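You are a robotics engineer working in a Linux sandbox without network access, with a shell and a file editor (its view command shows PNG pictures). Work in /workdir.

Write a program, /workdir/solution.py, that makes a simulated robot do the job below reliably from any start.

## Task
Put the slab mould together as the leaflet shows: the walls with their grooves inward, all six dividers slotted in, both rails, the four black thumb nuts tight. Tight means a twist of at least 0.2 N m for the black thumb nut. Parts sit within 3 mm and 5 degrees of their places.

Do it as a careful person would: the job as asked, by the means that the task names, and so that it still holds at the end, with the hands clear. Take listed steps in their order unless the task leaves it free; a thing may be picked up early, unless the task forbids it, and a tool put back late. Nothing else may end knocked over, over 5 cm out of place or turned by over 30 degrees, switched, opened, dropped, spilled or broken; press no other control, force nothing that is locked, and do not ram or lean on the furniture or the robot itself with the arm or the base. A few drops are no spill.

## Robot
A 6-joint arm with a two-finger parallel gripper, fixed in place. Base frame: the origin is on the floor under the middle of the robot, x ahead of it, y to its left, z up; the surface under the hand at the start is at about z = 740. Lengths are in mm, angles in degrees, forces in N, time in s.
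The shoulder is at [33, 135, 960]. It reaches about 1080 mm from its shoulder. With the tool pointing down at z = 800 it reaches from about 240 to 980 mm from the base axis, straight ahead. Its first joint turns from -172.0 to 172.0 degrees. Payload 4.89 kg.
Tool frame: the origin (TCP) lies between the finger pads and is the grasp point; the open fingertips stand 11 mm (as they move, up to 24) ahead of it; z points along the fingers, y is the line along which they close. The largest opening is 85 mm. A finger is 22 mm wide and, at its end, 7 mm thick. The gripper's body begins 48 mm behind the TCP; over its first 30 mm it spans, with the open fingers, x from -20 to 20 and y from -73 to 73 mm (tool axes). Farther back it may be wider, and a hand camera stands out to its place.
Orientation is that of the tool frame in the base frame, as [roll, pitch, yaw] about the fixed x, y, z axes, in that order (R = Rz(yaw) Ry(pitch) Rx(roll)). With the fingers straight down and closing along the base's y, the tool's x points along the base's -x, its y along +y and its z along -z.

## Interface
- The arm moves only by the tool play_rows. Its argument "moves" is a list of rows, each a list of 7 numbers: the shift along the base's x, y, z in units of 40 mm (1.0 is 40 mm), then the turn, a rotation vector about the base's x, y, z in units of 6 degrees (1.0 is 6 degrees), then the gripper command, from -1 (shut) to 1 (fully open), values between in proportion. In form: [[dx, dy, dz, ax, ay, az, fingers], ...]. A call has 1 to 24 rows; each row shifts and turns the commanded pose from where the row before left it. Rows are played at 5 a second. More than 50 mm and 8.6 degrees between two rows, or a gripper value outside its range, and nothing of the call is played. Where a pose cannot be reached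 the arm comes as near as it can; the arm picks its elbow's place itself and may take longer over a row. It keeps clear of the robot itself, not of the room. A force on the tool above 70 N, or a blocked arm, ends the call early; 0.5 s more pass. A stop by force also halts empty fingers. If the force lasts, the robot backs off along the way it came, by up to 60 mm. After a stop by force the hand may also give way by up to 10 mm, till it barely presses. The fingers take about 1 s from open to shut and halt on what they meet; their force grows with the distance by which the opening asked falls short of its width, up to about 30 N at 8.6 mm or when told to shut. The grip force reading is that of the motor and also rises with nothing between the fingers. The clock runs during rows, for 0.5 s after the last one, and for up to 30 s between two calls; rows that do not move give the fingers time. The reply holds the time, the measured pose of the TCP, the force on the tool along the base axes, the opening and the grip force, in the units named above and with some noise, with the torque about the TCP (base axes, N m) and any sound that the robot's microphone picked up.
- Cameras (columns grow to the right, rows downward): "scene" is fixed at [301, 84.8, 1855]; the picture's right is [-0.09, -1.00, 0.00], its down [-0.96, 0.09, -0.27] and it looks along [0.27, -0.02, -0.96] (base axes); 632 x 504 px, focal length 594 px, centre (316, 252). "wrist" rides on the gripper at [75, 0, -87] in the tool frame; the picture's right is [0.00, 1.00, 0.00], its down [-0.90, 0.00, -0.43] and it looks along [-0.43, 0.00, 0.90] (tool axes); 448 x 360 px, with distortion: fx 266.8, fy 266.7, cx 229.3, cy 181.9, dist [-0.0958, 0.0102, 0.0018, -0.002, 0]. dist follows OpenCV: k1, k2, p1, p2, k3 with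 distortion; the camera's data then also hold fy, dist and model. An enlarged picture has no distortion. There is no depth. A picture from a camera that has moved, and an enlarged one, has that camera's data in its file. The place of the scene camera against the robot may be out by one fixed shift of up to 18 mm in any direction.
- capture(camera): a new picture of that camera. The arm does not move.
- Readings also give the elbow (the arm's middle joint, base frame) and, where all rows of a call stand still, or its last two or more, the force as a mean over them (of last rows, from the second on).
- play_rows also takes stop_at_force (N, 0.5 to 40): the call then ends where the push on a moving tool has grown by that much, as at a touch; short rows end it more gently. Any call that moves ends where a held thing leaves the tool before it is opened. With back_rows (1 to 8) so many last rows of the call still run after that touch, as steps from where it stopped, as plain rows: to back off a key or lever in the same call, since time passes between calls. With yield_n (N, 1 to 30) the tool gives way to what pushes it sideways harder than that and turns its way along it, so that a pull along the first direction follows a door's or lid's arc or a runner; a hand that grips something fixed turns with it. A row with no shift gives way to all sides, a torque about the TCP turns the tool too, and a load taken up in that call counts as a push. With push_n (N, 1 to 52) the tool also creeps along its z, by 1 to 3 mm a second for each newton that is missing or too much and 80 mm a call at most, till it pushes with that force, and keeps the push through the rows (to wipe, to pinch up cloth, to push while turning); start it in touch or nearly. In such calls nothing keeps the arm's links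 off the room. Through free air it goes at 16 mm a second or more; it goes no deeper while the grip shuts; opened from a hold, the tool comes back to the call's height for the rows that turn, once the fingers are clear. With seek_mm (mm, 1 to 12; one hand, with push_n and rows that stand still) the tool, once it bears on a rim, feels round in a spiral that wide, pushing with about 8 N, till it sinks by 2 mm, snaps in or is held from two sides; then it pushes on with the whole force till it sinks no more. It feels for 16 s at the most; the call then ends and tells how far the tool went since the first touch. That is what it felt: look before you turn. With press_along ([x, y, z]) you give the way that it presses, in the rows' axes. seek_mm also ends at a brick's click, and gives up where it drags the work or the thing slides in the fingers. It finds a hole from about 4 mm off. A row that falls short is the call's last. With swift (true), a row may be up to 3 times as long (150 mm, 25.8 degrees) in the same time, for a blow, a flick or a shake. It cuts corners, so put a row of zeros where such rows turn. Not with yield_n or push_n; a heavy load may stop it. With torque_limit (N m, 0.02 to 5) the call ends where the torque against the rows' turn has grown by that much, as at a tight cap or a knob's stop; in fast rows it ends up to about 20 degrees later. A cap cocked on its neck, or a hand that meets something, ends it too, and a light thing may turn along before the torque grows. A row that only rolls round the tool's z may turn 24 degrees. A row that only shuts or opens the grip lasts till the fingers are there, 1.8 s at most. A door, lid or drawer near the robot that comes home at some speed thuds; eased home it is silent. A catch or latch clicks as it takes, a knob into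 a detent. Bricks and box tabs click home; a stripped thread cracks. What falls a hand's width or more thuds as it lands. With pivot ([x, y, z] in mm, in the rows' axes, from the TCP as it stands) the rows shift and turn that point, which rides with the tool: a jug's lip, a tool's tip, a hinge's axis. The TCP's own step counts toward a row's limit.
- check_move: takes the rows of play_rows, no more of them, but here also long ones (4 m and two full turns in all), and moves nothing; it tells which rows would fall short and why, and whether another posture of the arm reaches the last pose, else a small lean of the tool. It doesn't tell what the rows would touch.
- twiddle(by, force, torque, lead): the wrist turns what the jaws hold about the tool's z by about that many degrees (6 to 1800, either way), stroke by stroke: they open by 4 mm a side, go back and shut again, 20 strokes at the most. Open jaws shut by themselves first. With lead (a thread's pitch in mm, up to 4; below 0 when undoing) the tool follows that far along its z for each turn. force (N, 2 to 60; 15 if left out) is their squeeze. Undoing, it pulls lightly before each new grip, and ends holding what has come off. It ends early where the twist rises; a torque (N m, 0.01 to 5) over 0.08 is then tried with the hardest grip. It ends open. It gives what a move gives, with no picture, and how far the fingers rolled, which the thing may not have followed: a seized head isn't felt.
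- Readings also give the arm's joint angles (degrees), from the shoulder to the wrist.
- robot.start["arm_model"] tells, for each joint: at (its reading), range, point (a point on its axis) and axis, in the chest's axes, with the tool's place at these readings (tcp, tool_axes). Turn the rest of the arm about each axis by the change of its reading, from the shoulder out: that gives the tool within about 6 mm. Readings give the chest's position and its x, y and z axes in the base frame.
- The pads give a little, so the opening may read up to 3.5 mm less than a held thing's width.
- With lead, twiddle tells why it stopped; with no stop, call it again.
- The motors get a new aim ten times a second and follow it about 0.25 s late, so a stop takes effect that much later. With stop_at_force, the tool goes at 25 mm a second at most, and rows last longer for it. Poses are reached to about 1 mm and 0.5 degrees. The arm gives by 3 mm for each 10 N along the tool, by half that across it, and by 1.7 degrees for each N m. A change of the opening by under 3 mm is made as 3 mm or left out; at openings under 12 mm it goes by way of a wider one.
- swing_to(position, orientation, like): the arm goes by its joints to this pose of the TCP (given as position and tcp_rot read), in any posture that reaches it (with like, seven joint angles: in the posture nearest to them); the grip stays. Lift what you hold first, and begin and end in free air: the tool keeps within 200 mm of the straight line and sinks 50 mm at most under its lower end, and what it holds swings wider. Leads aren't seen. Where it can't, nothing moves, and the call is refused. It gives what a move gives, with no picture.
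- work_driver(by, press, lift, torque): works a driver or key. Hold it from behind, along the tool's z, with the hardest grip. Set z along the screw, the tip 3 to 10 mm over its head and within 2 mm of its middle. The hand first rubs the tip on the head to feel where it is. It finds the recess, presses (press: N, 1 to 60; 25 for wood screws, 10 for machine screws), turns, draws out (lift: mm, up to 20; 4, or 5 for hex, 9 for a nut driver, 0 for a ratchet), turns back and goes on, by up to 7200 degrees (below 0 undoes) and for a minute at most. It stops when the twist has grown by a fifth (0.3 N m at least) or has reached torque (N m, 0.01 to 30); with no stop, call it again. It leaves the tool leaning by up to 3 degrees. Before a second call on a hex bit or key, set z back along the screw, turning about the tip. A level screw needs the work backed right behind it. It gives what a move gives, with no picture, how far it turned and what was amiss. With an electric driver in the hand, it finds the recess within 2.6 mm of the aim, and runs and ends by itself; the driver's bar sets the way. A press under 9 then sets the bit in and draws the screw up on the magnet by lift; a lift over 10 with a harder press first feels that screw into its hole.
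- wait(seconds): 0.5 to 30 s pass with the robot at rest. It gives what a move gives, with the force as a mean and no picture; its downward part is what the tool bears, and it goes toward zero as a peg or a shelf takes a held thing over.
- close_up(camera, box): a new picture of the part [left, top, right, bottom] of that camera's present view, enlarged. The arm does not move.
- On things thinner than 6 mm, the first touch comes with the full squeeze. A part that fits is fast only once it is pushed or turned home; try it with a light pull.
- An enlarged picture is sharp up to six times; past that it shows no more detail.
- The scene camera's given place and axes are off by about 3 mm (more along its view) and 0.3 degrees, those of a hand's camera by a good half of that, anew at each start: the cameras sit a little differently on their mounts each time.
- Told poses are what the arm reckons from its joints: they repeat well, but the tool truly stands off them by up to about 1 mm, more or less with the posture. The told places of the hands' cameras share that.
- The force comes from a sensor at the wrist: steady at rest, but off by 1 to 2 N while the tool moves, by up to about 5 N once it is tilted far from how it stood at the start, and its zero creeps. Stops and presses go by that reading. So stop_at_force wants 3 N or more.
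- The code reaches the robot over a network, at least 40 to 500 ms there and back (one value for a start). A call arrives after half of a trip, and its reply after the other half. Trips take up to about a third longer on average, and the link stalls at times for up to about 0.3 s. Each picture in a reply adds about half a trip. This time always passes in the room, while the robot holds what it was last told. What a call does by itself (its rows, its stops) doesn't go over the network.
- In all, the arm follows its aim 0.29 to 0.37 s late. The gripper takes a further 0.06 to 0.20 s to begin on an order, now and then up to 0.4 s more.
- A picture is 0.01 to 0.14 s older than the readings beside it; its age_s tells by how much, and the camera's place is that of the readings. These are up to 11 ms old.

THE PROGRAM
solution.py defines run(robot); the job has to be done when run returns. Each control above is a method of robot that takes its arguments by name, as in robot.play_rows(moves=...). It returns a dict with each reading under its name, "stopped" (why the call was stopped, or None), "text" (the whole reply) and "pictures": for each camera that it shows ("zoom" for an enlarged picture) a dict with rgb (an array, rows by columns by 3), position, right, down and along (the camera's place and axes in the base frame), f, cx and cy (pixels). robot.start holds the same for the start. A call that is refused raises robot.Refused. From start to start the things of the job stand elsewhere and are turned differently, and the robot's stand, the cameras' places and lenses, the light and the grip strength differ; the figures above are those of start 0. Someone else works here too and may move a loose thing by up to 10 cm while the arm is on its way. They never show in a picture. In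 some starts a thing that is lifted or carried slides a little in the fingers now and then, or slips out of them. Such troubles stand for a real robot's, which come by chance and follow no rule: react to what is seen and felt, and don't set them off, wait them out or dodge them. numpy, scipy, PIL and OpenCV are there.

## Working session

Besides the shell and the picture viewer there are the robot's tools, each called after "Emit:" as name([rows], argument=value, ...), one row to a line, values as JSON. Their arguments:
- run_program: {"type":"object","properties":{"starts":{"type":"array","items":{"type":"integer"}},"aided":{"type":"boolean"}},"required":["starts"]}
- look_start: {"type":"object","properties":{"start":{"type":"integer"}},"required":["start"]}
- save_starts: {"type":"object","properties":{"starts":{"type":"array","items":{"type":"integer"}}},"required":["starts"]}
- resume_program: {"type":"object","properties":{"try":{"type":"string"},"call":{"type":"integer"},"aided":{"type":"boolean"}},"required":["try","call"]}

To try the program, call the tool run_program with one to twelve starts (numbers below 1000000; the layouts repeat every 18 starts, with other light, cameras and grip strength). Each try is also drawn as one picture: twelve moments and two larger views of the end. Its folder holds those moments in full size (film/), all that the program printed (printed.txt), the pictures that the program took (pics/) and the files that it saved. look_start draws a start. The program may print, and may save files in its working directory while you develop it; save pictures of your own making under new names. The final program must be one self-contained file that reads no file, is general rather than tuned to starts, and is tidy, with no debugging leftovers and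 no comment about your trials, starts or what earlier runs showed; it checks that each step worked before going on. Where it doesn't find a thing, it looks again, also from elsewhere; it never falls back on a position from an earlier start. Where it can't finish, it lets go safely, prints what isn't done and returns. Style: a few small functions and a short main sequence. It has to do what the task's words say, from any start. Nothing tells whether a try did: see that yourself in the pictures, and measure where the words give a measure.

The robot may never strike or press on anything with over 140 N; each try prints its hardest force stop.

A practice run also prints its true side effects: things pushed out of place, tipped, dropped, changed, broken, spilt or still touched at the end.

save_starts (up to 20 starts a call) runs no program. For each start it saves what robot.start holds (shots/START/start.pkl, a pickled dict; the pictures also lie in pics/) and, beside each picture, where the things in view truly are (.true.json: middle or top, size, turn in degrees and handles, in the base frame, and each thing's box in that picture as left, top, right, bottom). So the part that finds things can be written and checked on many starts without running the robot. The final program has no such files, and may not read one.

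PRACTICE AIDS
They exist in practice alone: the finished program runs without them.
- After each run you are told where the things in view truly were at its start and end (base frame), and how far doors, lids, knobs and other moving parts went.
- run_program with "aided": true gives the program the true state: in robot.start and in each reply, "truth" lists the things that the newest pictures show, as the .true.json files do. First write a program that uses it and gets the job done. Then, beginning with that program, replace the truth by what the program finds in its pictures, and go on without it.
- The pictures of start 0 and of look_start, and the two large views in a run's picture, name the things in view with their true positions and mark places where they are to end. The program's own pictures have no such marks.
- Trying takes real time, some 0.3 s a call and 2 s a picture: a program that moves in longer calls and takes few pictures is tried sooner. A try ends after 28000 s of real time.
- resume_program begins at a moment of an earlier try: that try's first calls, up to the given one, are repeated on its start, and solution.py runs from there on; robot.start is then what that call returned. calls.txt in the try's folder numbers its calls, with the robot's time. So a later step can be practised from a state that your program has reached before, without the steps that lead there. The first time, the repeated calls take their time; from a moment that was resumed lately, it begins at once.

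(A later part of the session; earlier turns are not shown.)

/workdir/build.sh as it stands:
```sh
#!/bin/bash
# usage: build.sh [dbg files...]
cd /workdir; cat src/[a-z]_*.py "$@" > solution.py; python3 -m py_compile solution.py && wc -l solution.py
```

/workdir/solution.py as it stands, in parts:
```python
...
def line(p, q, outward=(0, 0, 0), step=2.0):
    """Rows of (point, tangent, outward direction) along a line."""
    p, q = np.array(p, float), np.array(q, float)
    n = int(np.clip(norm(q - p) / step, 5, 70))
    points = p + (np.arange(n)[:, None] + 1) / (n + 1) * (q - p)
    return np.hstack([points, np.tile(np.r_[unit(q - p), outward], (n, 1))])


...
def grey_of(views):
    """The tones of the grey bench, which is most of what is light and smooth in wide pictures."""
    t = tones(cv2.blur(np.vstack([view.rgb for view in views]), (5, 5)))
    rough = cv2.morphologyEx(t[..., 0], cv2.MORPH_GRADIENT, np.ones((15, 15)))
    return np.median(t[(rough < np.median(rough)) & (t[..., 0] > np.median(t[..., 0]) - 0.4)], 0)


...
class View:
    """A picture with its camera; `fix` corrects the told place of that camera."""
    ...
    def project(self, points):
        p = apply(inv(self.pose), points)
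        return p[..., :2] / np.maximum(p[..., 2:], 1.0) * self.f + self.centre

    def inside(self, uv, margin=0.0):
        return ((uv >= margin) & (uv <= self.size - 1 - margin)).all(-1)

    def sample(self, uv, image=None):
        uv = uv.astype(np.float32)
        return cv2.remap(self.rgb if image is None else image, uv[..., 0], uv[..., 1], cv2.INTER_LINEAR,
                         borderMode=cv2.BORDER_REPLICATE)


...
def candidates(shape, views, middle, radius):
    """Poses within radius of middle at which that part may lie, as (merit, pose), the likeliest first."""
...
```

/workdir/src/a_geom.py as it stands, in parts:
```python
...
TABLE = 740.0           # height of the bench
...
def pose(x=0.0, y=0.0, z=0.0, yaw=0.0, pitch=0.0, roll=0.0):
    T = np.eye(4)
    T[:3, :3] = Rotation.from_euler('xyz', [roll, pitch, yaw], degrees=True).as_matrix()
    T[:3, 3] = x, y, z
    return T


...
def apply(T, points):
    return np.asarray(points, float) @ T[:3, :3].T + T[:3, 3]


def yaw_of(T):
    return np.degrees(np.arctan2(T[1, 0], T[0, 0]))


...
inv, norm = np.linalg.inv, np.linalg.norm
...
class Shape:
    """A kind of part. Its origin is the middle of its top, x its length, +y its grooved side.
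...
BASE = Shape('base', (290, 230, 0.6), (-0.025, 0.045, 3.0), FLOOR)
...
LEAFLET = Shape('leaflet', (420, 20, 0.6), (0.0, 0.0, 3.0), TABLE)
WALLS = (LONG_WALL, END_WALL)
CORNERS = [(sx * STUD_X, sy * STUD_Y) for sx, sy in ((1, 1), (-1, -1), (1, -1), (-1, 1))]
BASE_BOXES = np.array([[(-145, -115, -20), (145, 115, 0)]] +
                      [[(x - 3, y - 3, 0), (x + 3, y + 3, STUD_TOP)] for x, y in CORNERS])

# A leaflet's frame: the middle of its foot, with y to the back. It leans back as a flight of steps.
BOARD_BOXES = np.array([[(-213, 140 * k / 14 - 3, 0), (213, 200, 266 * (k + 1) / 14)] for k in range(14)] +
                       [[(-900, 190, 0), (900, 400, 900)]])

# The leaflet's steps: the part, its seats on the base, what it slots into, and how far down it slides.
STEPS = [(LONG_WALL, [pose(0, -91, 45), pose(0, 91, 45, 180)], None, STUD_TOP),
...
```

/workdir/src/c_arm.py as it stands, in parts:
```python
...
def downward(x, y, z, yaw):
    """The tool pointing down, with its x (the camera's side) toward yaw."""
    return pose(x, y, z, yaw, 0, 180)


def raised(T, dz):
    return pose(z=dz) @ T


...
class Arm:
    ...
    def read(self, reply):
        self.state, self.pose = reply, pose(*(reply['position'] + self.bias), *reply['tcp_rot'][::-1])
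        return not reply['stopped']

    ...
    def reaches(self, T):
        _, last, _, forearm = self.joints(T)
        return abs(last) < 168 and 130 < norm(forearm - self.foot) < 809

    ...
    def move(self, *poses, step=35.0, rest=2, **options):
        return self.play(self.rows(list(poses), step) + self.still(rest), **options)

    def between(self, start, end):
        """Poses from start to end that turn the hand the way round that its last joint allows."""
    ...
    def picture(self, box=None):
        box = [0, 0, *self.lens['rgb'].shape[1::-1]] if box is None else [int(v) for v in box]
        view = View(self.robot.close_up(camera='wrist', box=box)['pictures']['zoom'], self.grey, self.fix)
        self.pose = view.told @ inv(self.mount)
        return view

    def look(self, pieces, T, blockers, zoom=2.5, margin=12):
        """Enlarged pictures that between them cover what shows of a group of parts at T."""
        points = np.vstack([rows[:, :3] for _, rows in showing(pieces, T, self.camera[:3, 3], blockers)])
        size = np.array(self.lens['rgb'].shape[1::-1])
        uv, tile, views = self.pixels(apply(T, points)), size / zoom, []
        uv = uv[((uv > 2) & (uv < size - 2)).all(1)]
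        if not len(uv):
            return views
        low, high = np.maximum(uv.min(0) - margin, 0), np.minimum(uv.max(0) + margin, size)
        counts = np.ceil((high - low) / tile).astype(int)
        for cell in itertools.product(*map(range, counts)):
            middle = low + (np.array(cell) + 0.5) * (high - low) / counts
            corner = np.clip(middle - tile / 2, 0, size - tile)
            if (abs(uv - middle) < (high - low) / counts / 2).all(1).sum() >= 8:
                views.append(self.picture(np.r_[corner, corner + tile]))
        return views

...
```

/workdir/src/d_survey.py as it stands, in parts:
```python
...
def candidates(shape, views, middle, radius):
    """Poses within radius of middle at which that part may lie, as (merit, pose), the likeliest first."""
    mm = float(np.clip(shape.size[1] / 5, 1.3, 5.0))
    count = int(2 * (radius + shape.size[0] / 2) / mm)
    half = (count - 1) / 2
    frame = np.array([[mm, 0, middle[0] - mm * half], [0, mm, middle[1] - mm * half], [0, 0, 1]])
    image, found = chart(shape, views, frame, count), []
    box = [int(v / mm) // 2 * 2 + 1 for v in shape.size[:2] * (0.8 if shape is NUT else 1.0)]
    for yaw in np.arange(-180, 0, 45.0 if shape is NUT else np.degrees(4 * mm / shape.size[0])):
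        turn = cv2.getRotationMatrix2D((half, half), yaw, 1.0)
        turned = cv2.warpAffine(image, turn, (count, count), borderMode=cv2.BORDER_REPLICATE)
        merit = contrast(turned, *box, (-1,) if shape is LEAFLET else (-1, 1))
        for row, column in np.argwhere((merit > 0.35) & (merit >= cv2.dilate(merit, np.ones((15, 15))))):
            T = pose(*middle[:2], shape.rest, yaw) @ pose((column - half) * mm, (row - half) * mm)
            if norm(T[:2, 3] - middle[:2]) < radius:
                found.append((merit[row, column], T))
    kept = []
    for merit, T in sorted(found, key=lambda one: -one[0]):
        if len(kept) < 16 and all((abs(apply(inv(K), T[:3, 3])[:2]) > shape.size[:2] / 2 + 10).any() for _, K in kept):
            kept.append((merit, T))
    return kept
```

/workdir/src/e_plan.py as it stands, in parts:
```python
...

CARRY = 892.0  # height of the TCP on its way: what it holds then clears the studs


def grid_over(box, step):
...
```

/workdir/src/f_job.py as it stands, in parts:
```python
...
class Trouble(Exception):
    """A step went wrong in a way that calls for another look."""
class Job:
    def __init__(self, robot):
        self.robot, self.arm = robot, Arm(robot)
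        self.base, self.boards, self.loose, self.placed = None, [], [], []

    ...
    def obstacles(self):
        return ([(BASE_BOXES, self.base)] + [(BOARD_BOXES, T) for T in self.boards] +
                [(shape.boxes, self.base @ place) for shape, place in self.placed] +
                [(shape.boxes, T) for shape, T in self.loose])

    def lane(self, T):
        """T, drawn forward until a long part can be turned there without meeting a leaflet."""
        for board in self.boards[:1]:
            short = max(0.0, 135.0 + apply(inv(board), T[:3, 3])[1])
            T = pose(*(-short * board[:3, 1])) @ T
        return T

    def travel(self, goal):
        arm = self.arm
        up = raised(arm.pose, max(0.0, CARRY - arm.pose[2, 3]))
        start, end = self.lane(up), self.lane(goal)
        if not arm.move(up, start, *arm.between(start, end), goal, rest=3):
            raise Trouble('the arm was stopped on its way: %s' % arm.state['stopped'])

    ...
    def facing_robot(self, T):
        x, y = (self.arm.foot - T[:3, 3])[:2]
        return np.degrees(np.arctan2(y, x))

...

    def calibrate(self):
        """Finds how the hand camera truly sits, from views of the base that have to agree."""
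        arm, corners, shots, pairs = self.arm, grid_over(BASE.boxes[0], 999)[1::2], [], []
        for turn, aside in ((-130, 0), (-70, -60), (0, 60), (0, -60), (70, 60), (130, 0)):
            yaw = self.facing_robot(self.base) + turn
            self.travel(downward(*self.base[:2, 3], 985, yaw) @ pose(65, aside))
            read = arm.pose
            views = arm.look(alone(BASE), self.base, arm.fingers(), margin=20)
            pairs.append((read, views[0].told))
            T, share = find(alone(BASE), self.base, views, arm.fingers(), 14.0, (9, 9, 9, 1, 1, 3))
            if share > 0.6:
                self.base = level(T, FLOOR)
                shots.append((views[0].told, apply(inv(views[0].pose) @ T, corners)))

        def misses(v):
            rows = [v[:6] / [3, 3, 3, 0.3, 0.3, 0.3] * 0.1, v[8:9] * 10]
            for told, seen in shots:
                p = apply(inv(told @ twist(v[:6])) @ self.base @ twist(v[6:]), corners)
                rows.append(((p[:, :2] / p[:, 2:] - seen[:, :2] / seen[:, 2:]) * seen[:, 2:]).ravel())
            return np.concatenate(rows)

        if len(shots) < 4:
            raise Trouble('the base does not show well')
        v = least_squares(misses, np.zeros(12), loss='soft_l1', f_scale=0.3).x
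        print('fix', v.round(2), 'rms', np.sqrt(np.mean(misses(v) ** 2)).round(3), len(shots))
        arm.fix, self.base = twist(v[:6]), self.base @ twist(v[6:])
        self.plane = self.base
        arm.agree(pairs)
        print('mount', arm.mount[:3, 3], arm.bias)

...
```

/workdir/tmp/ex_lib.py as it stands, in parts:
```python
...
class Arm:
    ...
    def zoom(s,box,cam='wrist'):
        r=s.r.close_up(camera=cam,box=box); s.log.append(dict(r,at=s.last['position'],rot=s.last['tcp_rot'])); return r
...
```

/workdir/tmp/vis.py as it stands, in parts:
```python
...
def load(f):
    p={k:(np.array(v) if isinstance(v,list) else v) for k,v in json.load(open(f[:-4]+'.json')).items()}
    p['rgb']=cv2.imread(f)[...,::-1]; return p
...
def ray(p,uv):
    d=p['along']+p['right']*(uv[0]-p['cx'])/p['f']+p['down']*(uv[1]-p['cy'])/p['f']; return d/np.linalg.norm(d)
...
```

```bash
cd /workdir && sed -i "s/LEAFLET = Shape('leaflet', (420, 10, 0.6)/LEAFLET = Shape('leaflet', (420, 20, 0.6)/" src/a_geom.py && ./build.sh && cat > tmp/s1.py <<'EOF'
import pickle,sys,glob,time,json
sys.path.insert(0,'/workdir')
from solution import *
np.set_printoptions(suppress=True,linewidth=200)
for s in range(36,45):
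    D=pickle.load(open(f'runs/020_start{s}/log.pkl','rb'))
    views=[View({**l['pic'],'rgb':l['pic']['rgb'][:212]},None,np.eye(4)) for l in D['log']]
    g=grey_of(views)
    for v in views: v.grey=g
    c=[(m,T@pose(0,-10)) for m,T in candidates(LEAFLET,[views[k] for k in (1,2,4,5)],(650,-150),700) if apply(inv(T),(60,0,0))[1]<-450]
    B=c[0][1]
    P=[];seen=set()
    for cam in ('scene','wrist'):
        for t in json.load(open(f'shots/{s%18}/pics/000_{cam}.true.json'))['things']:
            T=inv(B)@pose(*t['centre'],t['yaw']); P+=list(apply(T,[(-t['size'][0]/2,0,0),(t['size'][0]/2,0,0)]))
    P=np.array(P)
    print(s,[(round(float(m),2),*T[:2,3].round().astype(int).tolist(),round(float(yaw_of(T)),1)) for m,T in c[:3]],P.min(0)[:2].round(),P.max(0)[:2].round(),apply(inv(B),(60,0,0))[:2].round())
EOF
python3 tmp/s1.py
```

```text
847 solution.py
36 [(1.21, 898, 116, -90.5), (0.65, 902, -538, -92.7), (0.53, 924, 175, -103.6)] [-422. -430.] [528.  69.] [ 123. -837.]
37 [(1.11, 853, 4, -90.5), (0.65, 1005, -85, -90.5), (0.6, 1047, -87, -94.9)] [-500. -506.] [438.  43.] [  11. -793.]
38 [(0.96, 843, -220, -90.5), (0.57, 913, -182, -42.5), (0.54, 1007, -168, -49.0)] [-482. -423.] [499. 109.] [-213. -785.]
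39 [(0.91, 814, -455, -136.3), (0.49, 875, -429, -171.3), (0.46, 941, -513, -123.2)] [-468. -546.] [470. 153.] [ 231. -850.]
40 [(1.07, 776, -228, -92.7), (0.6, 979, -368, -127.6), (0.54, 909, -309, -75.2)] [-467. -533.] [416. 152.] [-194. -726.]
41 [(0.9, 836, -148, -90.5), (0.59, 951, -95, -77.4), (0.59, 1040, -82, -116.7)] [-531. -476.] [431. 140.] [-141. -777.]
42 [(0.96, 780, -123, -90.5), (0.77, 1037, 6, -136.3), (0.59, 945, -68, -44.7)] [-440. -523.] [447. 175.] [-117. -721.]
43 [(0.97, 944, -177, -90.5), (0.53, 1043, -49, -127.6), (0.5, 1068, -118, -81.8)] [-434. -527.] [407. -44.] [-169. -885.]
44 [(1.13, 796, -95, -90.5), (0.64, 983, -40, -132.0), (0.6, 911, -74, -79.6)] [-531. -548.] [461. 171.] [ -89. -737.]
```

```bash
cd /workdir && python3 - <<'EOF'
s=open('src/d_survey.py').read()
s=s.replace('''    box = [int(v''','''    if shape is LEAFLET:
        image = cv2.morphologyEx(image, cv2.MORPH_CLOSE, np.ones((21, 21)))
    box = [int(v''')
open('src/d_survey.py','w').write(s)
s=open('src/c_arm.py').read()
s=s.replace('''    def look(self''','''    def glance(self):
        """A wide picture, without the part that the fingers reach into."""
        view = self.picture()
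        view.size[1] = view.centre[1] + 0.12 * view.f
        view.rgb = view.rgb[:view.size[1]]
        return view

    def look(self''')
open('src/c_arm.py','w').write(s)
s=open('src/f_job.py').read()
s=s.replace('''    def calibrate(self):''','''    def find_leaflet(self):
        """Looks out over the bench for the leaflet, which tells how the bench runs and where its back is."""
        arm, views = self.arm, []
        arm.move(raised(arm.pose, 1080 - arm.pose[2, 3]), rest=0)
        for bearings in ((-45, -15, 15), (0, -30, -60)):
            for bearing in bearings:
                goal = pose(*arm.foot[:2], 0, bearing) @ pose(430, 0, 1080, 0, -28) @ downward(0, 0, 0, 180)
                arm.move(*arm.between(arm.pose, goal), rest=3)
                views.append(arm.glance())
            arm.grey[:] = grey_of(views)
            REC['first'] = views
            for merit, T in candidates(LEAFLET, views, arm.foot[:2] + (700, -200), 500):
                print('leaflet', merit, T[:2, 3].round(), yaw_of(T).round(1))
                if merit > 0.6 and apply(inv(T), arm.foot)[1] < -450:
                    self.board = T @ pose(0, -LEAFLET.size[1] / 2)
                    return
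        raise Trouble('the leaflet does not show')

    def view_from_above(self, spot, turn):
        """A wide picture of that spot, from as nearly above it as the arm's reach and the leaflet allow."""
        arm, back = self.arm, self.facing_robot(pose(*spot[:2]))
        for lean in range(0, 46, 5):
            T = pose(*spot[:2], TABLE, back, lean) @ downward(0, 0, 280, yaw_of(self.board) + turn - back)
            if arm.reaches(T) and apply(inv(self.board), T[:3, 3])[1] < -LANE:
                self.travel(T)
                return [arm.glance()]
        return []

    def sweep(self):
        """Wide pictures of the whole workplace: out along its back, and home along its front."""
        views = []
        for y, turn, xs in ((-80, 0, range(-440, 520, 135)), (-380, 180, range(505, -450, -135))):
            for x in xs:
                views += self.view_from_above(apply(self.board, (x, y, 0)), turn)
        return views

    def calibrate(self):''')
s=s.replace("self.base, self.boards, self.loose, self.placed = None, [], [], []","self.base, self.board, self.loose, self.placed = None, None, [], []")
s=s.replace("[(BASE_BOXES, self.base)] + [(BOARD_BOXES, T) for T in self.boards] +","[(BASE_BOXES, self.base), (BOARD_BOXES, self.board)] +")
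s=s.replace('''        for board in self.boards[:1]:
            short = max(0.0, 135.0 + apply(inv(board), T[:3, 3])[1])
            T = pose(*(-short * board[:3, 1])) @ T
        return T
''','''        return pose(*(-max(0.0, LANE + apply(inv(self.board), T[:3, 3])[1]) * self.board[:3, 1])) @ T
''')
open('src/f_job.py','w').write(s)
s=open('src/e_plan.py').read()
s=s.replace("the studs\n","the studs\nLANE = 135.0   # how far before the leaflet it keeps on its way\n",1)
open('src/e_plan.py','w').write(s)
s=open('src/a_geom.py').read()
s=s.replace('''It leans back as a flight of steps.
BOARD_BOXES = np.array([[(-213, 140 * k / 14 - 3, 0), (213, 200, 266 * (k + 1) / 14)] for k in range(14)] +
                       [[(-900, 190, 0), (900, 400, 900)]])''','''It leans back as a flight of steps,
# as does that of the next workplace; then come the walls at the back and on the left.
BOARD_BOXES = np.array([[(x - 213, 10 * k - 3, 0), (x + 213, 200, 19 * (k + 1))] for k in range(14) for x in (0, 658)] +
                       [[(-900, 190, 0), (1200, 400, 900)], [(-900, -600, 0), (-575, 400, 900)]])''')
open('src/a_geom.py','w').write(s)
EOF
cat > src/dbg_rec1.py <<'EOF'


import pickle
REC={}
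def run(robot):
    job = Job(robot); arm=job.arm
    job.find_leaflet()
    views = job.sweep()
    c = candidates(BASE, views, apply(job.board,(0,-300,0))[:2], 400)
    job.base = c[0][1]
    pack=lambda vs:[dict(rgb=v.rgb.astype(np.uint8),told=v.told,f=v.f,centre=v.centre) for v in vs]
    D=dict(first=pack(REC['first']),views=pack(views),board=job.board,grey=arm.grey)
    pickle.dump(D, open('log.pkl', 'wb'))
    job.calibrate()
    D.update(fix=arm.fix,base=job.base)
    pickle.dump(D, open('log.pkl', 'wb'))
EOF
sed -i "s/                print('leaflet', merit, T\[:2, 3\].round(), yaw_of(T).round(1))//" src/f_job.py
./build.sh src/dbg_rec1.py
```

```text
907 solution.py
```

Emit:
run_program(starts=[45,53], aided=true)

```text
start 45: the program crashed; ended at 63 s after 39 calls; force stops 1, the hardest at 70 N; side effects: none; picture: runs/021_start45/film.png
truly, at the start (base frame, mm): slab mould base middle [537.0, -104.0, 784.0], turned -91.0 degrees; long wall middle [355.0, 279.0, 762.0], turned -127.0 degrees; end wall middle [674.0, -416.0, 762.0], turned -104.0 degrees; long divider middle [528.0, -404.0, 769.0], turned -108.0 degrees; clamp rail middle [620.0, 166.0, 756.0], turned -90.0 degrees; long wall middle [530.0, 225.0, 762.0], turned 104.0 degrees; end wall middle [830.0, -409.0, 762.0], turned -163.0 degrees; long divider middle [561.0, -414.0, 769.0], turned -108.0 degrees; clamp rail middle [674.0, 166.0, 756.0], turned -90.0 degrees; cross divider middle [399.0, -360.0, 769.0], turned -108.0 degrees; cross divider middle [432.0, -371.0, 769.0], turned -108.0 degrees; cross divider middle [464.0, -382.0, 769.0], turned -108.0 degrees; cross divider middle [496.0, -393.0, 769.0], turned -108.0 degrees; black thumb nut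 middle [863.0, 288.0, 748.0], turned -70.0 degrees; black thumb nut middle [626.0, 400.0, 748.0], turned -51.0 degrees; black thumb nut middle [790.0, 204.0, 748.0], turned 153.0 degrees
truly, at the end (base frame, mm): slab mould base middle [537.0, -104.0, 784.0], turned -91.0 degrees; long wall middle [355.0, 279.0, 762.0], turned -127.0 degrees; end wall middle [674.0, -416.0, 762.0], turned -104.0 degrees; long divider middle [528.0, -404.0, 769.0], turned -108.0 degrees; clamp rail middle [620.0, 166.0, 756.0], turned -90.0 degrees; long wall middle [530.0, 225.0, 762.0], turned 104.0 degrees; end wall middle [830.0, -409.0, 762.0], turned -163.0 degrees; long divider middle [561.0, -414.0, 769.0], turned -108.0 degrees; clamp rail middle [674.0, 166.0, 756.0], turned -90.0 degrees; cross divider middle [399.0, -360.0, 769.0], turned -108.0 degrees; cross divider middle [432.0, -371.0, 769.0], turned -108.0 degrees; cross divider middle [464.0, -382.0, 769.0], turned -108.0 degrees; cross divider middle [496.0, -393.0, 769.0], turned -108.0 degrees; black thumb nut middle [863.0, 288.0, 748.0], turned -70.0 degrees; black thumb nut middle [626.0, 400.0, 748.0], turned -51.0 degrees; black thumb nut middle [790.0, 204.0, 748.0], turned 153.0 degrees
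Traceback (most recent call last):
  File "solution.py", line 899, in run
    views = job.sweep()
  File "solution.py", line 678, in sweep
    views += self.view_from_above(apply(self.board, (x, y, 0)), turn)
             ~~~~~~~~~~~~~~~~~~~~^^^^^^^^^^^^^^^^^^^^^^^^^^^^^^^^^^^^
  File "solution.py", line 669, in view_from_above
    self.travel(T)
    ~~~~~~~~~~~^^^
  File "solution.py", line 634, in travel
    raise Trouble('the arm was stopped on its way: %s' % arm.state['stopped'])
<run_path>.Trouble: the arm was stopped on its way: stopped in row 8: the force on the tool passed its limit at 70 N (the readings are from after the stop); the commanded pose is now the measured one

start 53: the program ran to its end; ended at 91 s after 74 calls; force stops 0; side effects: none; picture: runs/021_start53/film.png
truly, at the start (base frame, mm): slab mould base middle [600.0, -397.0, 784.0], turned -147.0 degrees; long wall middle [519.0, -171.0, 762.0], turned 56.0 degrees; end wall middle [455.0, -661.0, 762.0], turned -136.0 degrees; long divider middle [366.0, -601.0, 769.0], turned -139.0 degrees; clamp rail middle [842.0, -170.0, 756.0], turned -136.0 degrees; long wall middle [1070.0, -255.0, 762.0], turned 128.0 degrees; end wall middle [505.0, -723.0, 762.0], turned -126.0 degrees; long divider middle [389.0, -627.0, 769.0], turned -139.0 degrees; clamp rail middle [879.0, -209.0, 756.0], turned -136.0 degrees; cross divider middle [277.0, -498.0, 769.0], turned -139.0 degrees; cross divider middle [300.0, -524.0, 769.0], turned -139.0 degrees; cross divider middle [322.0, -549.0, 769.0], turned -139.0 degrees; cross divider middle [344.0, -575.0, 769.0], turned -139.0 degrees; black thumb nut middle [764.0, -117.0, 748.0], turned 163.0 degrees; black thumb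 nut middle [797.0, -75.0, 748.0], turned 0.0 degrees; black thumb nut middle [669.0, -123.0, 748.0], turned -38.0 degrees
truly, at the end (base frame, mm): slab mould base middle [600.0, -397.0, 784.0], turned -147.0 degrees; long wall middle [519.0, -171.0, 762.0], turned 56.0 degrees; end wall middle [455.0, -661.0, 762.0], turned -136.0 degrees; long divider middle [366.0, -601.0, 769.0], turned -139.0 degrees; clamp rail middle [842.0, -170.0, 756.0], turned -136.0 degrees; long wall middle [1070.0, -255.0, 762.0], turned 128.0 degrees; long divider middle [389.0, -627.0, 769.0], turned -139.0 degrees; clamp rail middle [879.0, -209.0, 756.0], turned -136.0 degrees; cross divider middle [277.0, -498.0, 769.0], turned -139.0 degrees; cross divider middle [300.0, -524.0, 769.0], turned -139.0 degrees; cross divider middle [322.0, -549.0, 769.0], turned -139.0 degrees; cross divider middle [344.0, -575.0, 769.0], turned -139.0 degrees; black thumb nut middle [764.0, -117.0, 748.0], turned 163.0 degrees; black thumb nut middle [797.0, -75.0, 748.0], turned 0.0 degrees; black thumb nut middle [669.0, -123.0, 748.0], turned -38.0 degrees; black thumb nut middle [735.0, -197.0, 748.0], turned -34.0 degrees
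fix [ 0.24  0.69 -0.8   0.02  0.13 -0.06  0.91 -0.81  0.   -0.07 -0.14  0.13] rms 0.117 6
mount [ 7.51891445e+01  5.71250521e-02 -8.76921992e+01] [ 0.15820117 -0.72598616  0.        ]
```

```bash
cd /workdir && tail -8 runs/021_start45/calls.txt | cut -c1-400; ls runs/021_start45/film runs/021_start45/pics | head -60
```

```text
32 52.2 s close_up
33 55.0 s play_rows
34 55.2 s close_up
35 58.0 s play_rows
36 58.2 s close_up
37 61.0 s play_rows
38 61.2 s close_up
39 63.3 s play_rows
runs/021_start45/film:
00_0s.png
01_7s.png
02_15s.png
03_20s.png
04_26s.png
05_32s.png
06_41s.png
07_46s.png
08_52s.png
09_58s.png
10_63s.png
11_63s.png

runs/021_start45/pics:
000_scene.json
000_scene.png
000_wrist.json
000_wrist.png
003_zoom.json
003_zoom.png
006_zoom.json
006_zoom.png
008_zoom.json
008_zoom.png
011_zoom.json
011_zoom.png
013_zoom.json
013_zoom.png
016_zoom.json
016_zoom.png
018_zoom.json
018_zoom.png
021_zoom.json
021_zoom.png
023_zoom.json
023_zoom.png
026_zoom.json
026_zoom.png
028_zoom.json
028_zoom.png
032_zoom.json
032_zoom.png
034_zoom.json
034_zoom.png
037_zoom.json
037_zoom.png
040_zoom.json
040_zoom.png
042_zoom.json
042_zoom.png
045_zoom.json
045_zoom.png
047_zoom.json
047_zoom.png
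```

View /workdir/runs/021_start45/film.png

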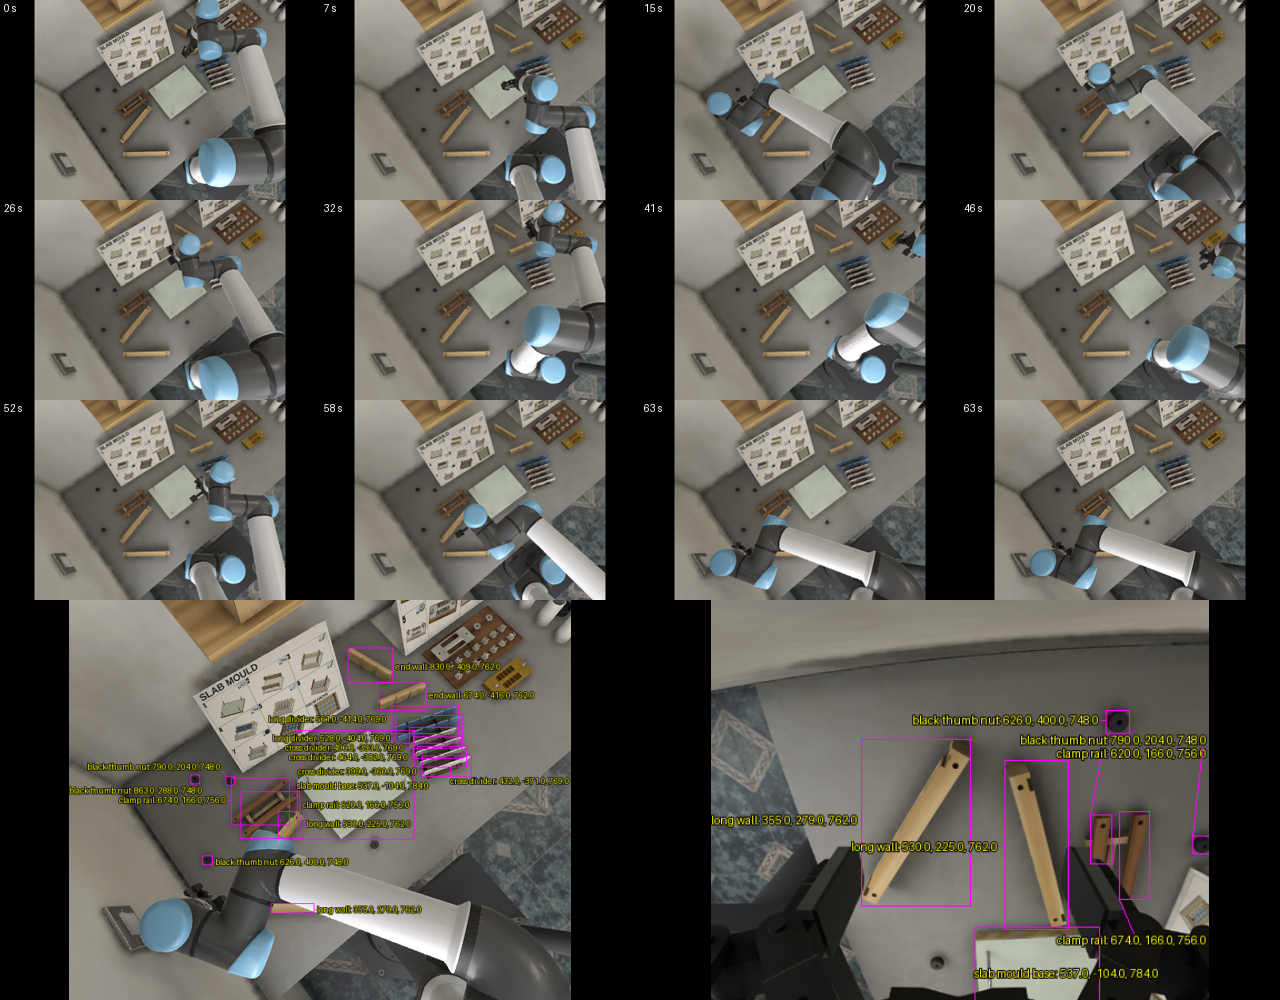

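```bash
cd /workdir && python3 - <<'EOF'
import cv2,numpy as np,json,sys
ims=[]
for s in range(18):
    ims.append(cv2.resize(cv2.imread(f'shots/{s}/pics/000_scene.png'),None,fx=.42,fy=.42,interpolation=cv2.INTER_AREA))
    cv2.putText(ims[-1],str(s),(3,14),0,.6,(0,255,255),2)
cv2.imwrite('tmp/m.png',np.vstack([np.hstack(ims[k:k+6]) for k in (0,6,12)]))
a=cv2.imread('runs/021_start45/film/09_58s.png');b=cv2.imread('runs/021_start45/film/11_63s.png');print(a.shape)
cv2.imwrite('tmp/m2.png',cv2.resize(np.hstack([a[230:504,:260],b[230:504,:260]]),None,fx=2,fy=2,interpolation=cv2.INTER_CUBIC))
EOF
```

```text
(400, 640, 3)
```

View /workdir/tmp/m.png

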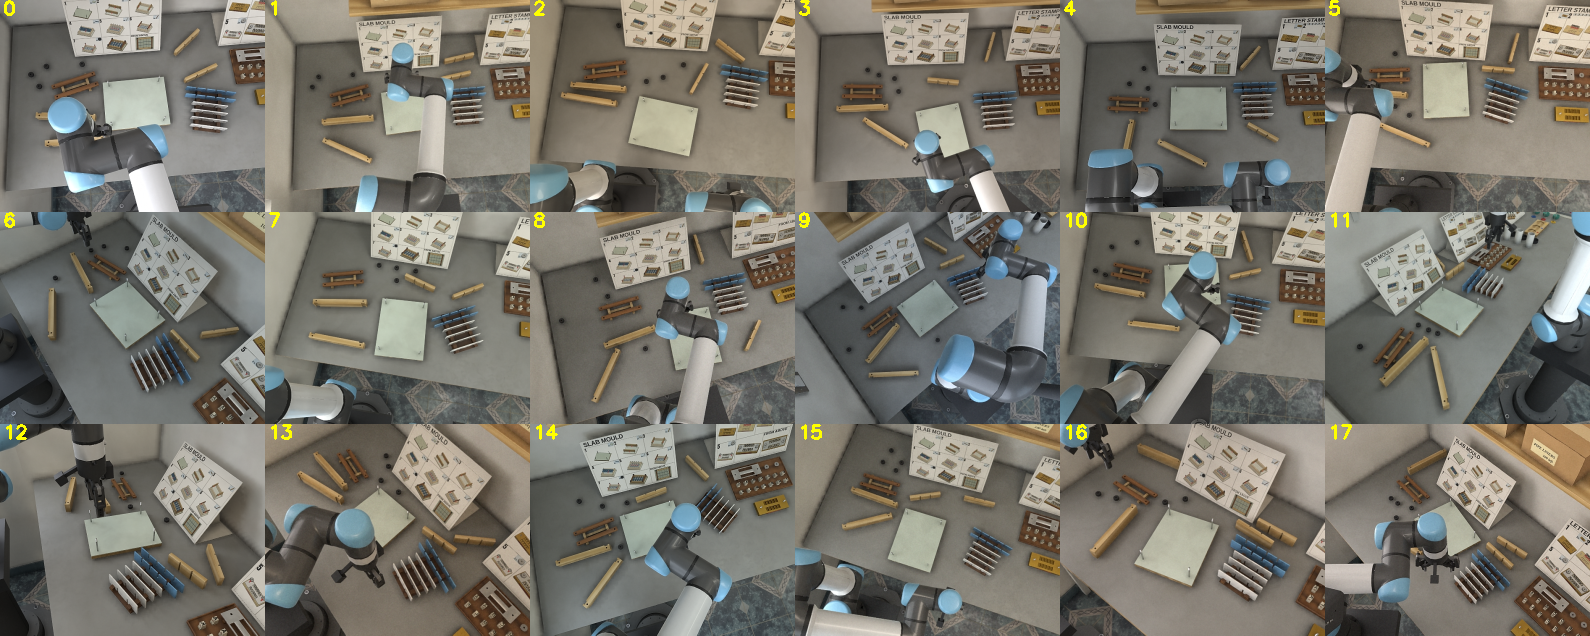

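View /workdir/tmp/m2.png

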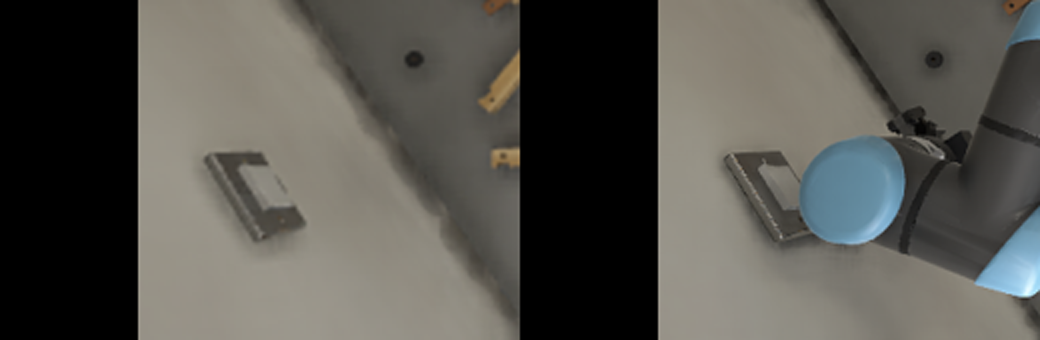

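```bash
cd /workdir && cat > tmp/s2.py <<'EOF'
import pickle,sys,glob,time,json
sys.path.insert(0,'/workdir');sys.path.insert(0,'/workdir/tmp')
from solution import *
import vis
np.set_printoptions(suppress=True,linewidth=200)
ims=[]
def chartrgb(views,B):
    x,y=np.meshgrid(np.arange(-750,700,3.),np.arange(300,-650,-3.))
    P=apply(B,np.stack([x,y,0*x],-1)); tot=0;W=1e-9
    for v in views:
        uv=v.project(P); w=v.inside(uv,2)*(apply(inv(v.pose),P)[...,2]>50)/(1+((P[...,:2]-v.pose[:2,3])**2).sum(-1)/200**2)**4
        tot=tot+v.sample(uv)*w[...,None];W=W+w
    im=np.ascontiguousarray(np.clip(tot/W[...,None],0,255).astype(np.uint8)[...,::-1])
    for X in (-600,-550,-210,210,445): cv2.line(im,(int((X+750)/3),0),(int((X+750)/3),400),(0,255,255),1)
    for Y in (0,190): cv2.line(im,(0,int((300-Y)/3)),(600,int((300-Y)/3)),(0,255,255),1)
    return im
for s in range(36,45):
    D=pickle.load(open(f'runs/020_start{s}/log.pkl','rb'))
    views=[View({**l['pic'],'rgb':l['pic']['rgb'][:212]},None,np.eye(4)) for l in D['log']]
    g=grey_of(views)
    for v in views: v.grey=g
    c=[(m,T@pose(0,-10)) for m,T in candidates(LEAFLET,[views[k] for k in (1,2,4,5)],(650,-150),700) if apply(inv(T),(60,0,0))[1]<-450]
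    print(s,[(round(float(m),2),*T[:2,3].round().astype(int).tolist(),round(float(yaw_of(T)),1)) for m,T in c[:3]])
    ims.append(chartrgb(views,c[0][1]))
cv2.imwrite('tmp/m.png',np.vstack([np.hstack(ims[k:k+3]) for k in (0,3,6)]))
for f in sorted(glob.glob('runs/021_start45/pics/*zoom.json')): print(json.load(open(f))['position'],end=' ')
EOF
python3 tmp/s2.py
```

```text
36 [(1.17, 902, 116, -90.5), (0.6, 928, 190, -103.6), (0.5, 1089, 58, -105.8)]
37 [(1.11, 853, 4, -90.5), (0.67, 1007, -108, -88.3), (0.6, 874, 41, -101.4)]
38 [(1.07, 843, -220, -90.5), (0.55, 1001, 5, -145.1), (0.51, 951, -230, -53.4)]
39 [(1.05, 814, -455, -136.3), (0.57, 868, -432, -149.4), (0.51, 954, -409, -162.5)]
40 [(1.05, 776, -228, -92.7), (0.53, 976, -334, -118.9), (0.51, 837, -374, -66.5)]
41 [(0.98, 836, -148, -90.5), (0.51, 859, -127, -103.6), (0.51, 903, -184, -66.5)]
42 [(1.04, 780, -123, -90.5), (0.53, 802, -92, -103.6), (0.51, 877, -177, -57.8)]
43 [(1.13, 944, -177, -90.5), (0.62, 967, -140, -103.6), (0.55, 1005, -110, -114.5)]
44 [(1.11, 796, -95, -90.5), (0.51, 892, -125, -57.8), (0.5, 817, -63, -103.6)]
[288.7, -227.6, 1122.5] [372.1, -82.1, 1121.7] [371.6, 84.5, 1122.3] [651.9, 270.9, 1083.8] [633.2, 149.2, 1086.6] [618.0, 30.7, 1090.5] [603.2, -85.5, 1092.9] [593.4, -199.2, 1098.1] [588.5, -316.1, 1100.7] [584.0, -435.9, 1104.4] [580.9, -559.9, 1106.6] [366.6, -449.9, 1108.2] [379.4, -315.3, 1107.9] [392.0, -180.6, 1107.3] [403.1, -45.4, 1108.1] [413.7, 88.0, 1107.5] [427.1, 223.3, 1108.3] [436.3, 357.2, 1107.7] 
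```

View /workdir/tmp/m.png

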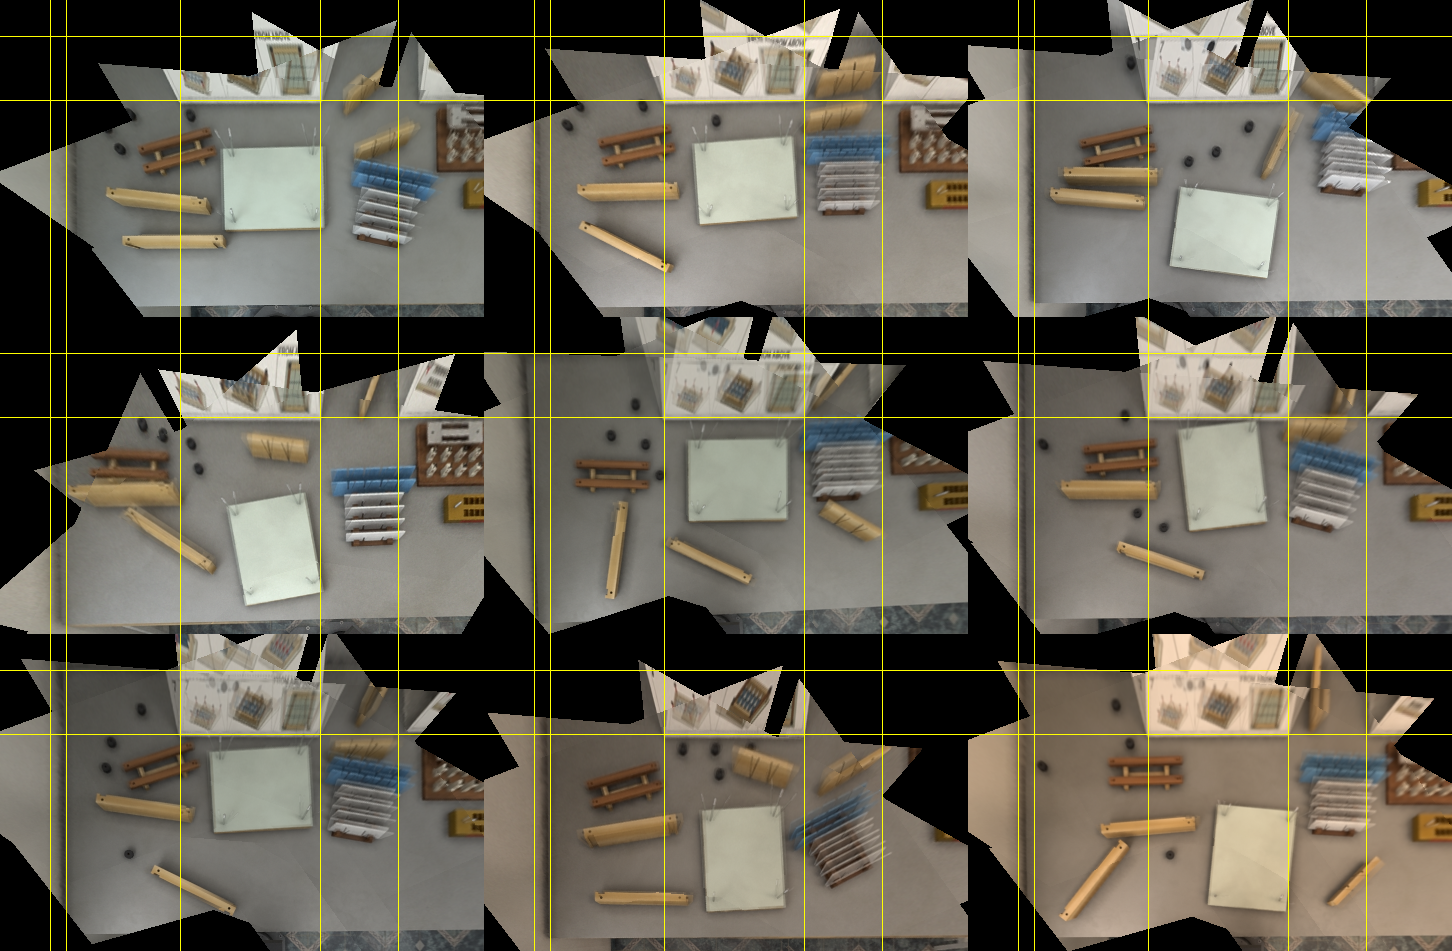

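```bash
cd /workdir && cat > tmp/s3.py <<'EOF'
import pickle,sys,glob,time,json
sys.path.insert(0,'/workdir');sys.path.insert(0,'/workdir/tmp')
from solution import *
import vis
np.set_printoptions(suppress=True,linewidth=200)
def chartrgb(views,B,mm=2.):
    x,y=np.meshgrid(np.arange(-750,750,mm),np.arange(300,-650,-mm))
    P=apply(B,np.stack([x,y,0*x],-1)); tot=0;W=1e-12
    for v in views:
        uv=v.project(P); w=v.inside(uv,2)*(apply(inv(v.pose),P)[...,2]>50)/(1+((P[...,:2]-v.pose[:2,3])**2).sum(-1)/200**2)**4
        tot=tot+v.sample(uv)*w[...,None];W=W+w
    im=np.ascontiguousarray(np.clip(tot/W[...,None],0,255).astype(np.uint8)[...,::-1])
    for X in (-600,-550,-210,210,445): cv2.line(im,(int((X+750)/mm),0),(int((X+750)/mm),20),(0,255,255),1)
    return im
if __name__=='__main__':
  ims=[]
  for s in (45,53):
    ps=[vis.load(f) for f in sorted(glob.glob(f'runs/021_start{s}/pics/*zoom.png'))][:19]
    views=[View({**p,'rgb':p['rgb'][:210]},None,np.eye(4)) for p in ps]
    g=grey_of(views[:3])
    for v in views: v.grey=g
    c=[(m,T@pose(0,-10)) for m,T in candidates(LEAFLET,views[:3],(760,-200),500) if apply(inv(T),(60,0,0))[1]<-450]
    print(s,[(round(float(m),2),*T[:2,3].round().astype(int).tolist(),round(float(yaw_of(T)),1)) for m,T in c[:3]])
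    ims.append(chartrgb(views[3:],c[0][1]))
    if s==45:
        p=vis.load('runs/021_start45/pics/000_scene.png'); print(p['position'],p['rgb'].shape)
        k=504/400
        for uv in ((205/2,230+157/2),(262/2,230+153/2),(304/2,230+225/2),(262/2,230+240/2)):
            d=vis.ray(p,((uv[0]-69)*k,uv[1]*k)); print([(p['position']+d*(Y-p['position'][1])/d[1]).round() for Y in (500,520)])
  cv2.imwrite('tmp/m.png',np.hstack(ims))
EOF
python3 tmp/s3.py
```

```text
45 [(1.2, 783, -53, -94.9), (0.61, 808, 7, -105.8), (0.54, 879, 82, -127.6)]
[ 328.4  190.7 1881.9] (504, 632, 3)
[array([ 544.,  500., 1208.]), array([ 558.,  520., 1164.])]
[array([ 545.,  500., 1106.]), array([ 559.,  520., 1056.])]
[array([ 460.,  500., 1113.]), array([ 468.,  520., 1064.])]
[array([ 457.,  500., 1199.]), array([ 465.,  520., 1155.])]
53 [(0.85, 769, -476, -136.3), (0.57, 337, -463, -136.3), (0.47, 766, -515, -123.2)]
```

View /workdir/tmp/m.png

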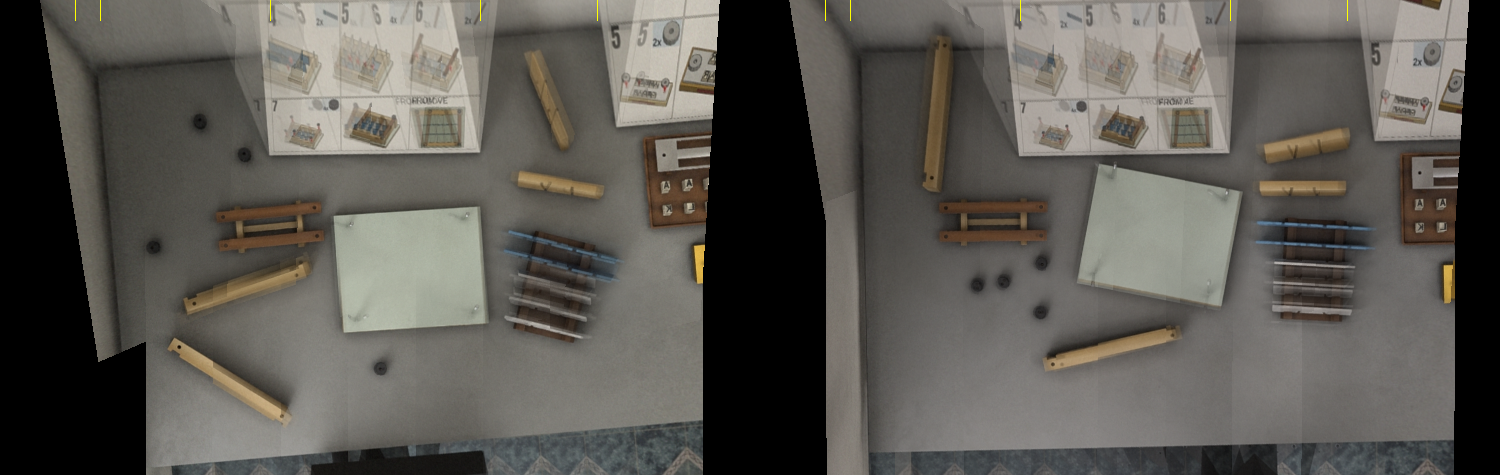

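```bash
cd /workdir && python3 - <<'EOF'
s=open('src/a_geom.py').read()
a=s.index("# A leaflet's frame"); b=s.index("# The leaflet's steps")
s=s[:a]+'''# The leaflet's frame: the middle of its foot, with y to the back. It leans back, here as a flight of steps,
# and so does that of the next workplace.
BOARD_BOXES = np.array([[(x - 213, 10 * k - 3, 0), (x + 213, 150, 19 * (k + 1))] for k in range(14) for x in (0, 655)])

# The room's frame: the bench's far left corner. The last box leaves room for switches on the side wall.
ROOM_BOXES = np.array([[(0, 0, 0), (2000, 500, 900)], [(-500, -2000, 0), (0, 500, 900)], [(0, -2000, 290), (16, 0, 900)]])

'''+s[b:]
s=s.replace("WALLS = (","SEAM = Shape('foot of the side wall', (500, 10, 0.6), (0.0, 0.0, -3.0), TABLE)\nWALLS = (",1)
open('src/a_geom.py','w').write(s)
s=open('src/e_plan.py').read()
s=s.replace("LANE = 135.0   # how far before the leaflet it keeps on its way\n","")
open('src/e_plan.py','w').write(s)
s=open('src/f_job.py').read()
s=s.replace("self.base, self.board, self.loose, self.placed = None, None, [], []","self.room = self.board = self.base = self.plane = None\n        self.loose, self.placed = [], []")
s=s.replace("(BOARD_BOXES, self.board)] +","(BOARD_BOXES, self.board), (ROOM_BOXES, self.room)] +")
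a=s.index('        """T, drawn forward'); b=s.index("    def travel")
s=s[:a]+'''        """T, drawn in until a long part can be turned there without meeting the leaflet or the side wall."""
        forward = max(0.0, 135.0 + apply(inv(self.board), T[:3, 3])[1])
        inward = max(0.0, 175.0 - apply(inv(self.room), T[:3, 3])[0])
        return pose(*(inward * self.room[:3, 0] - forward * self.board[:3, 1])) @ T

'''+s[b:]
s=s.replace('''                    self.board = T @ pose(0, -LEAFLET.size[1] / 2)
''','''                    self.board = T @ pose(0, -LEAFLET.size[1] / 2)
                    self.room = self.board @ pose(-500, 190)
''')
a=s.index("        arm, back = self.arm, self.facing_robot(pose(*spot[:2]))"); b=s.index("                self.travel(T)\n                return [arm.glance()]")
s=s[:a]+'''        arm, (x, y, _) = self.arm, apply(self.board, (50, -470, 0)) - spot
        back = np.degrees(np.arctan2(y, x))
        for lean in range(0, 51, 5):
            T = pose(*spot[:2], TABLE, back, lean) @ downward(0, 0, 280, yaw_of(self.board) + turn - back)
            if arm.reaches(T) and np.allclose(self.lane(T), T):
'''+s[b:]
s=s.replace("((-80, 0, range(-440, 520, 135)), (-380, 180, range(505, -450, -135)))","((-80, 0, range(-460, 500, 135)), (-370, 180, range(485, -470, -135)))")
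open('src/f_job.py','w').write(s)
EOF
./build.sh src/dbg_rec1.py
```

```text
914 solution.py
```

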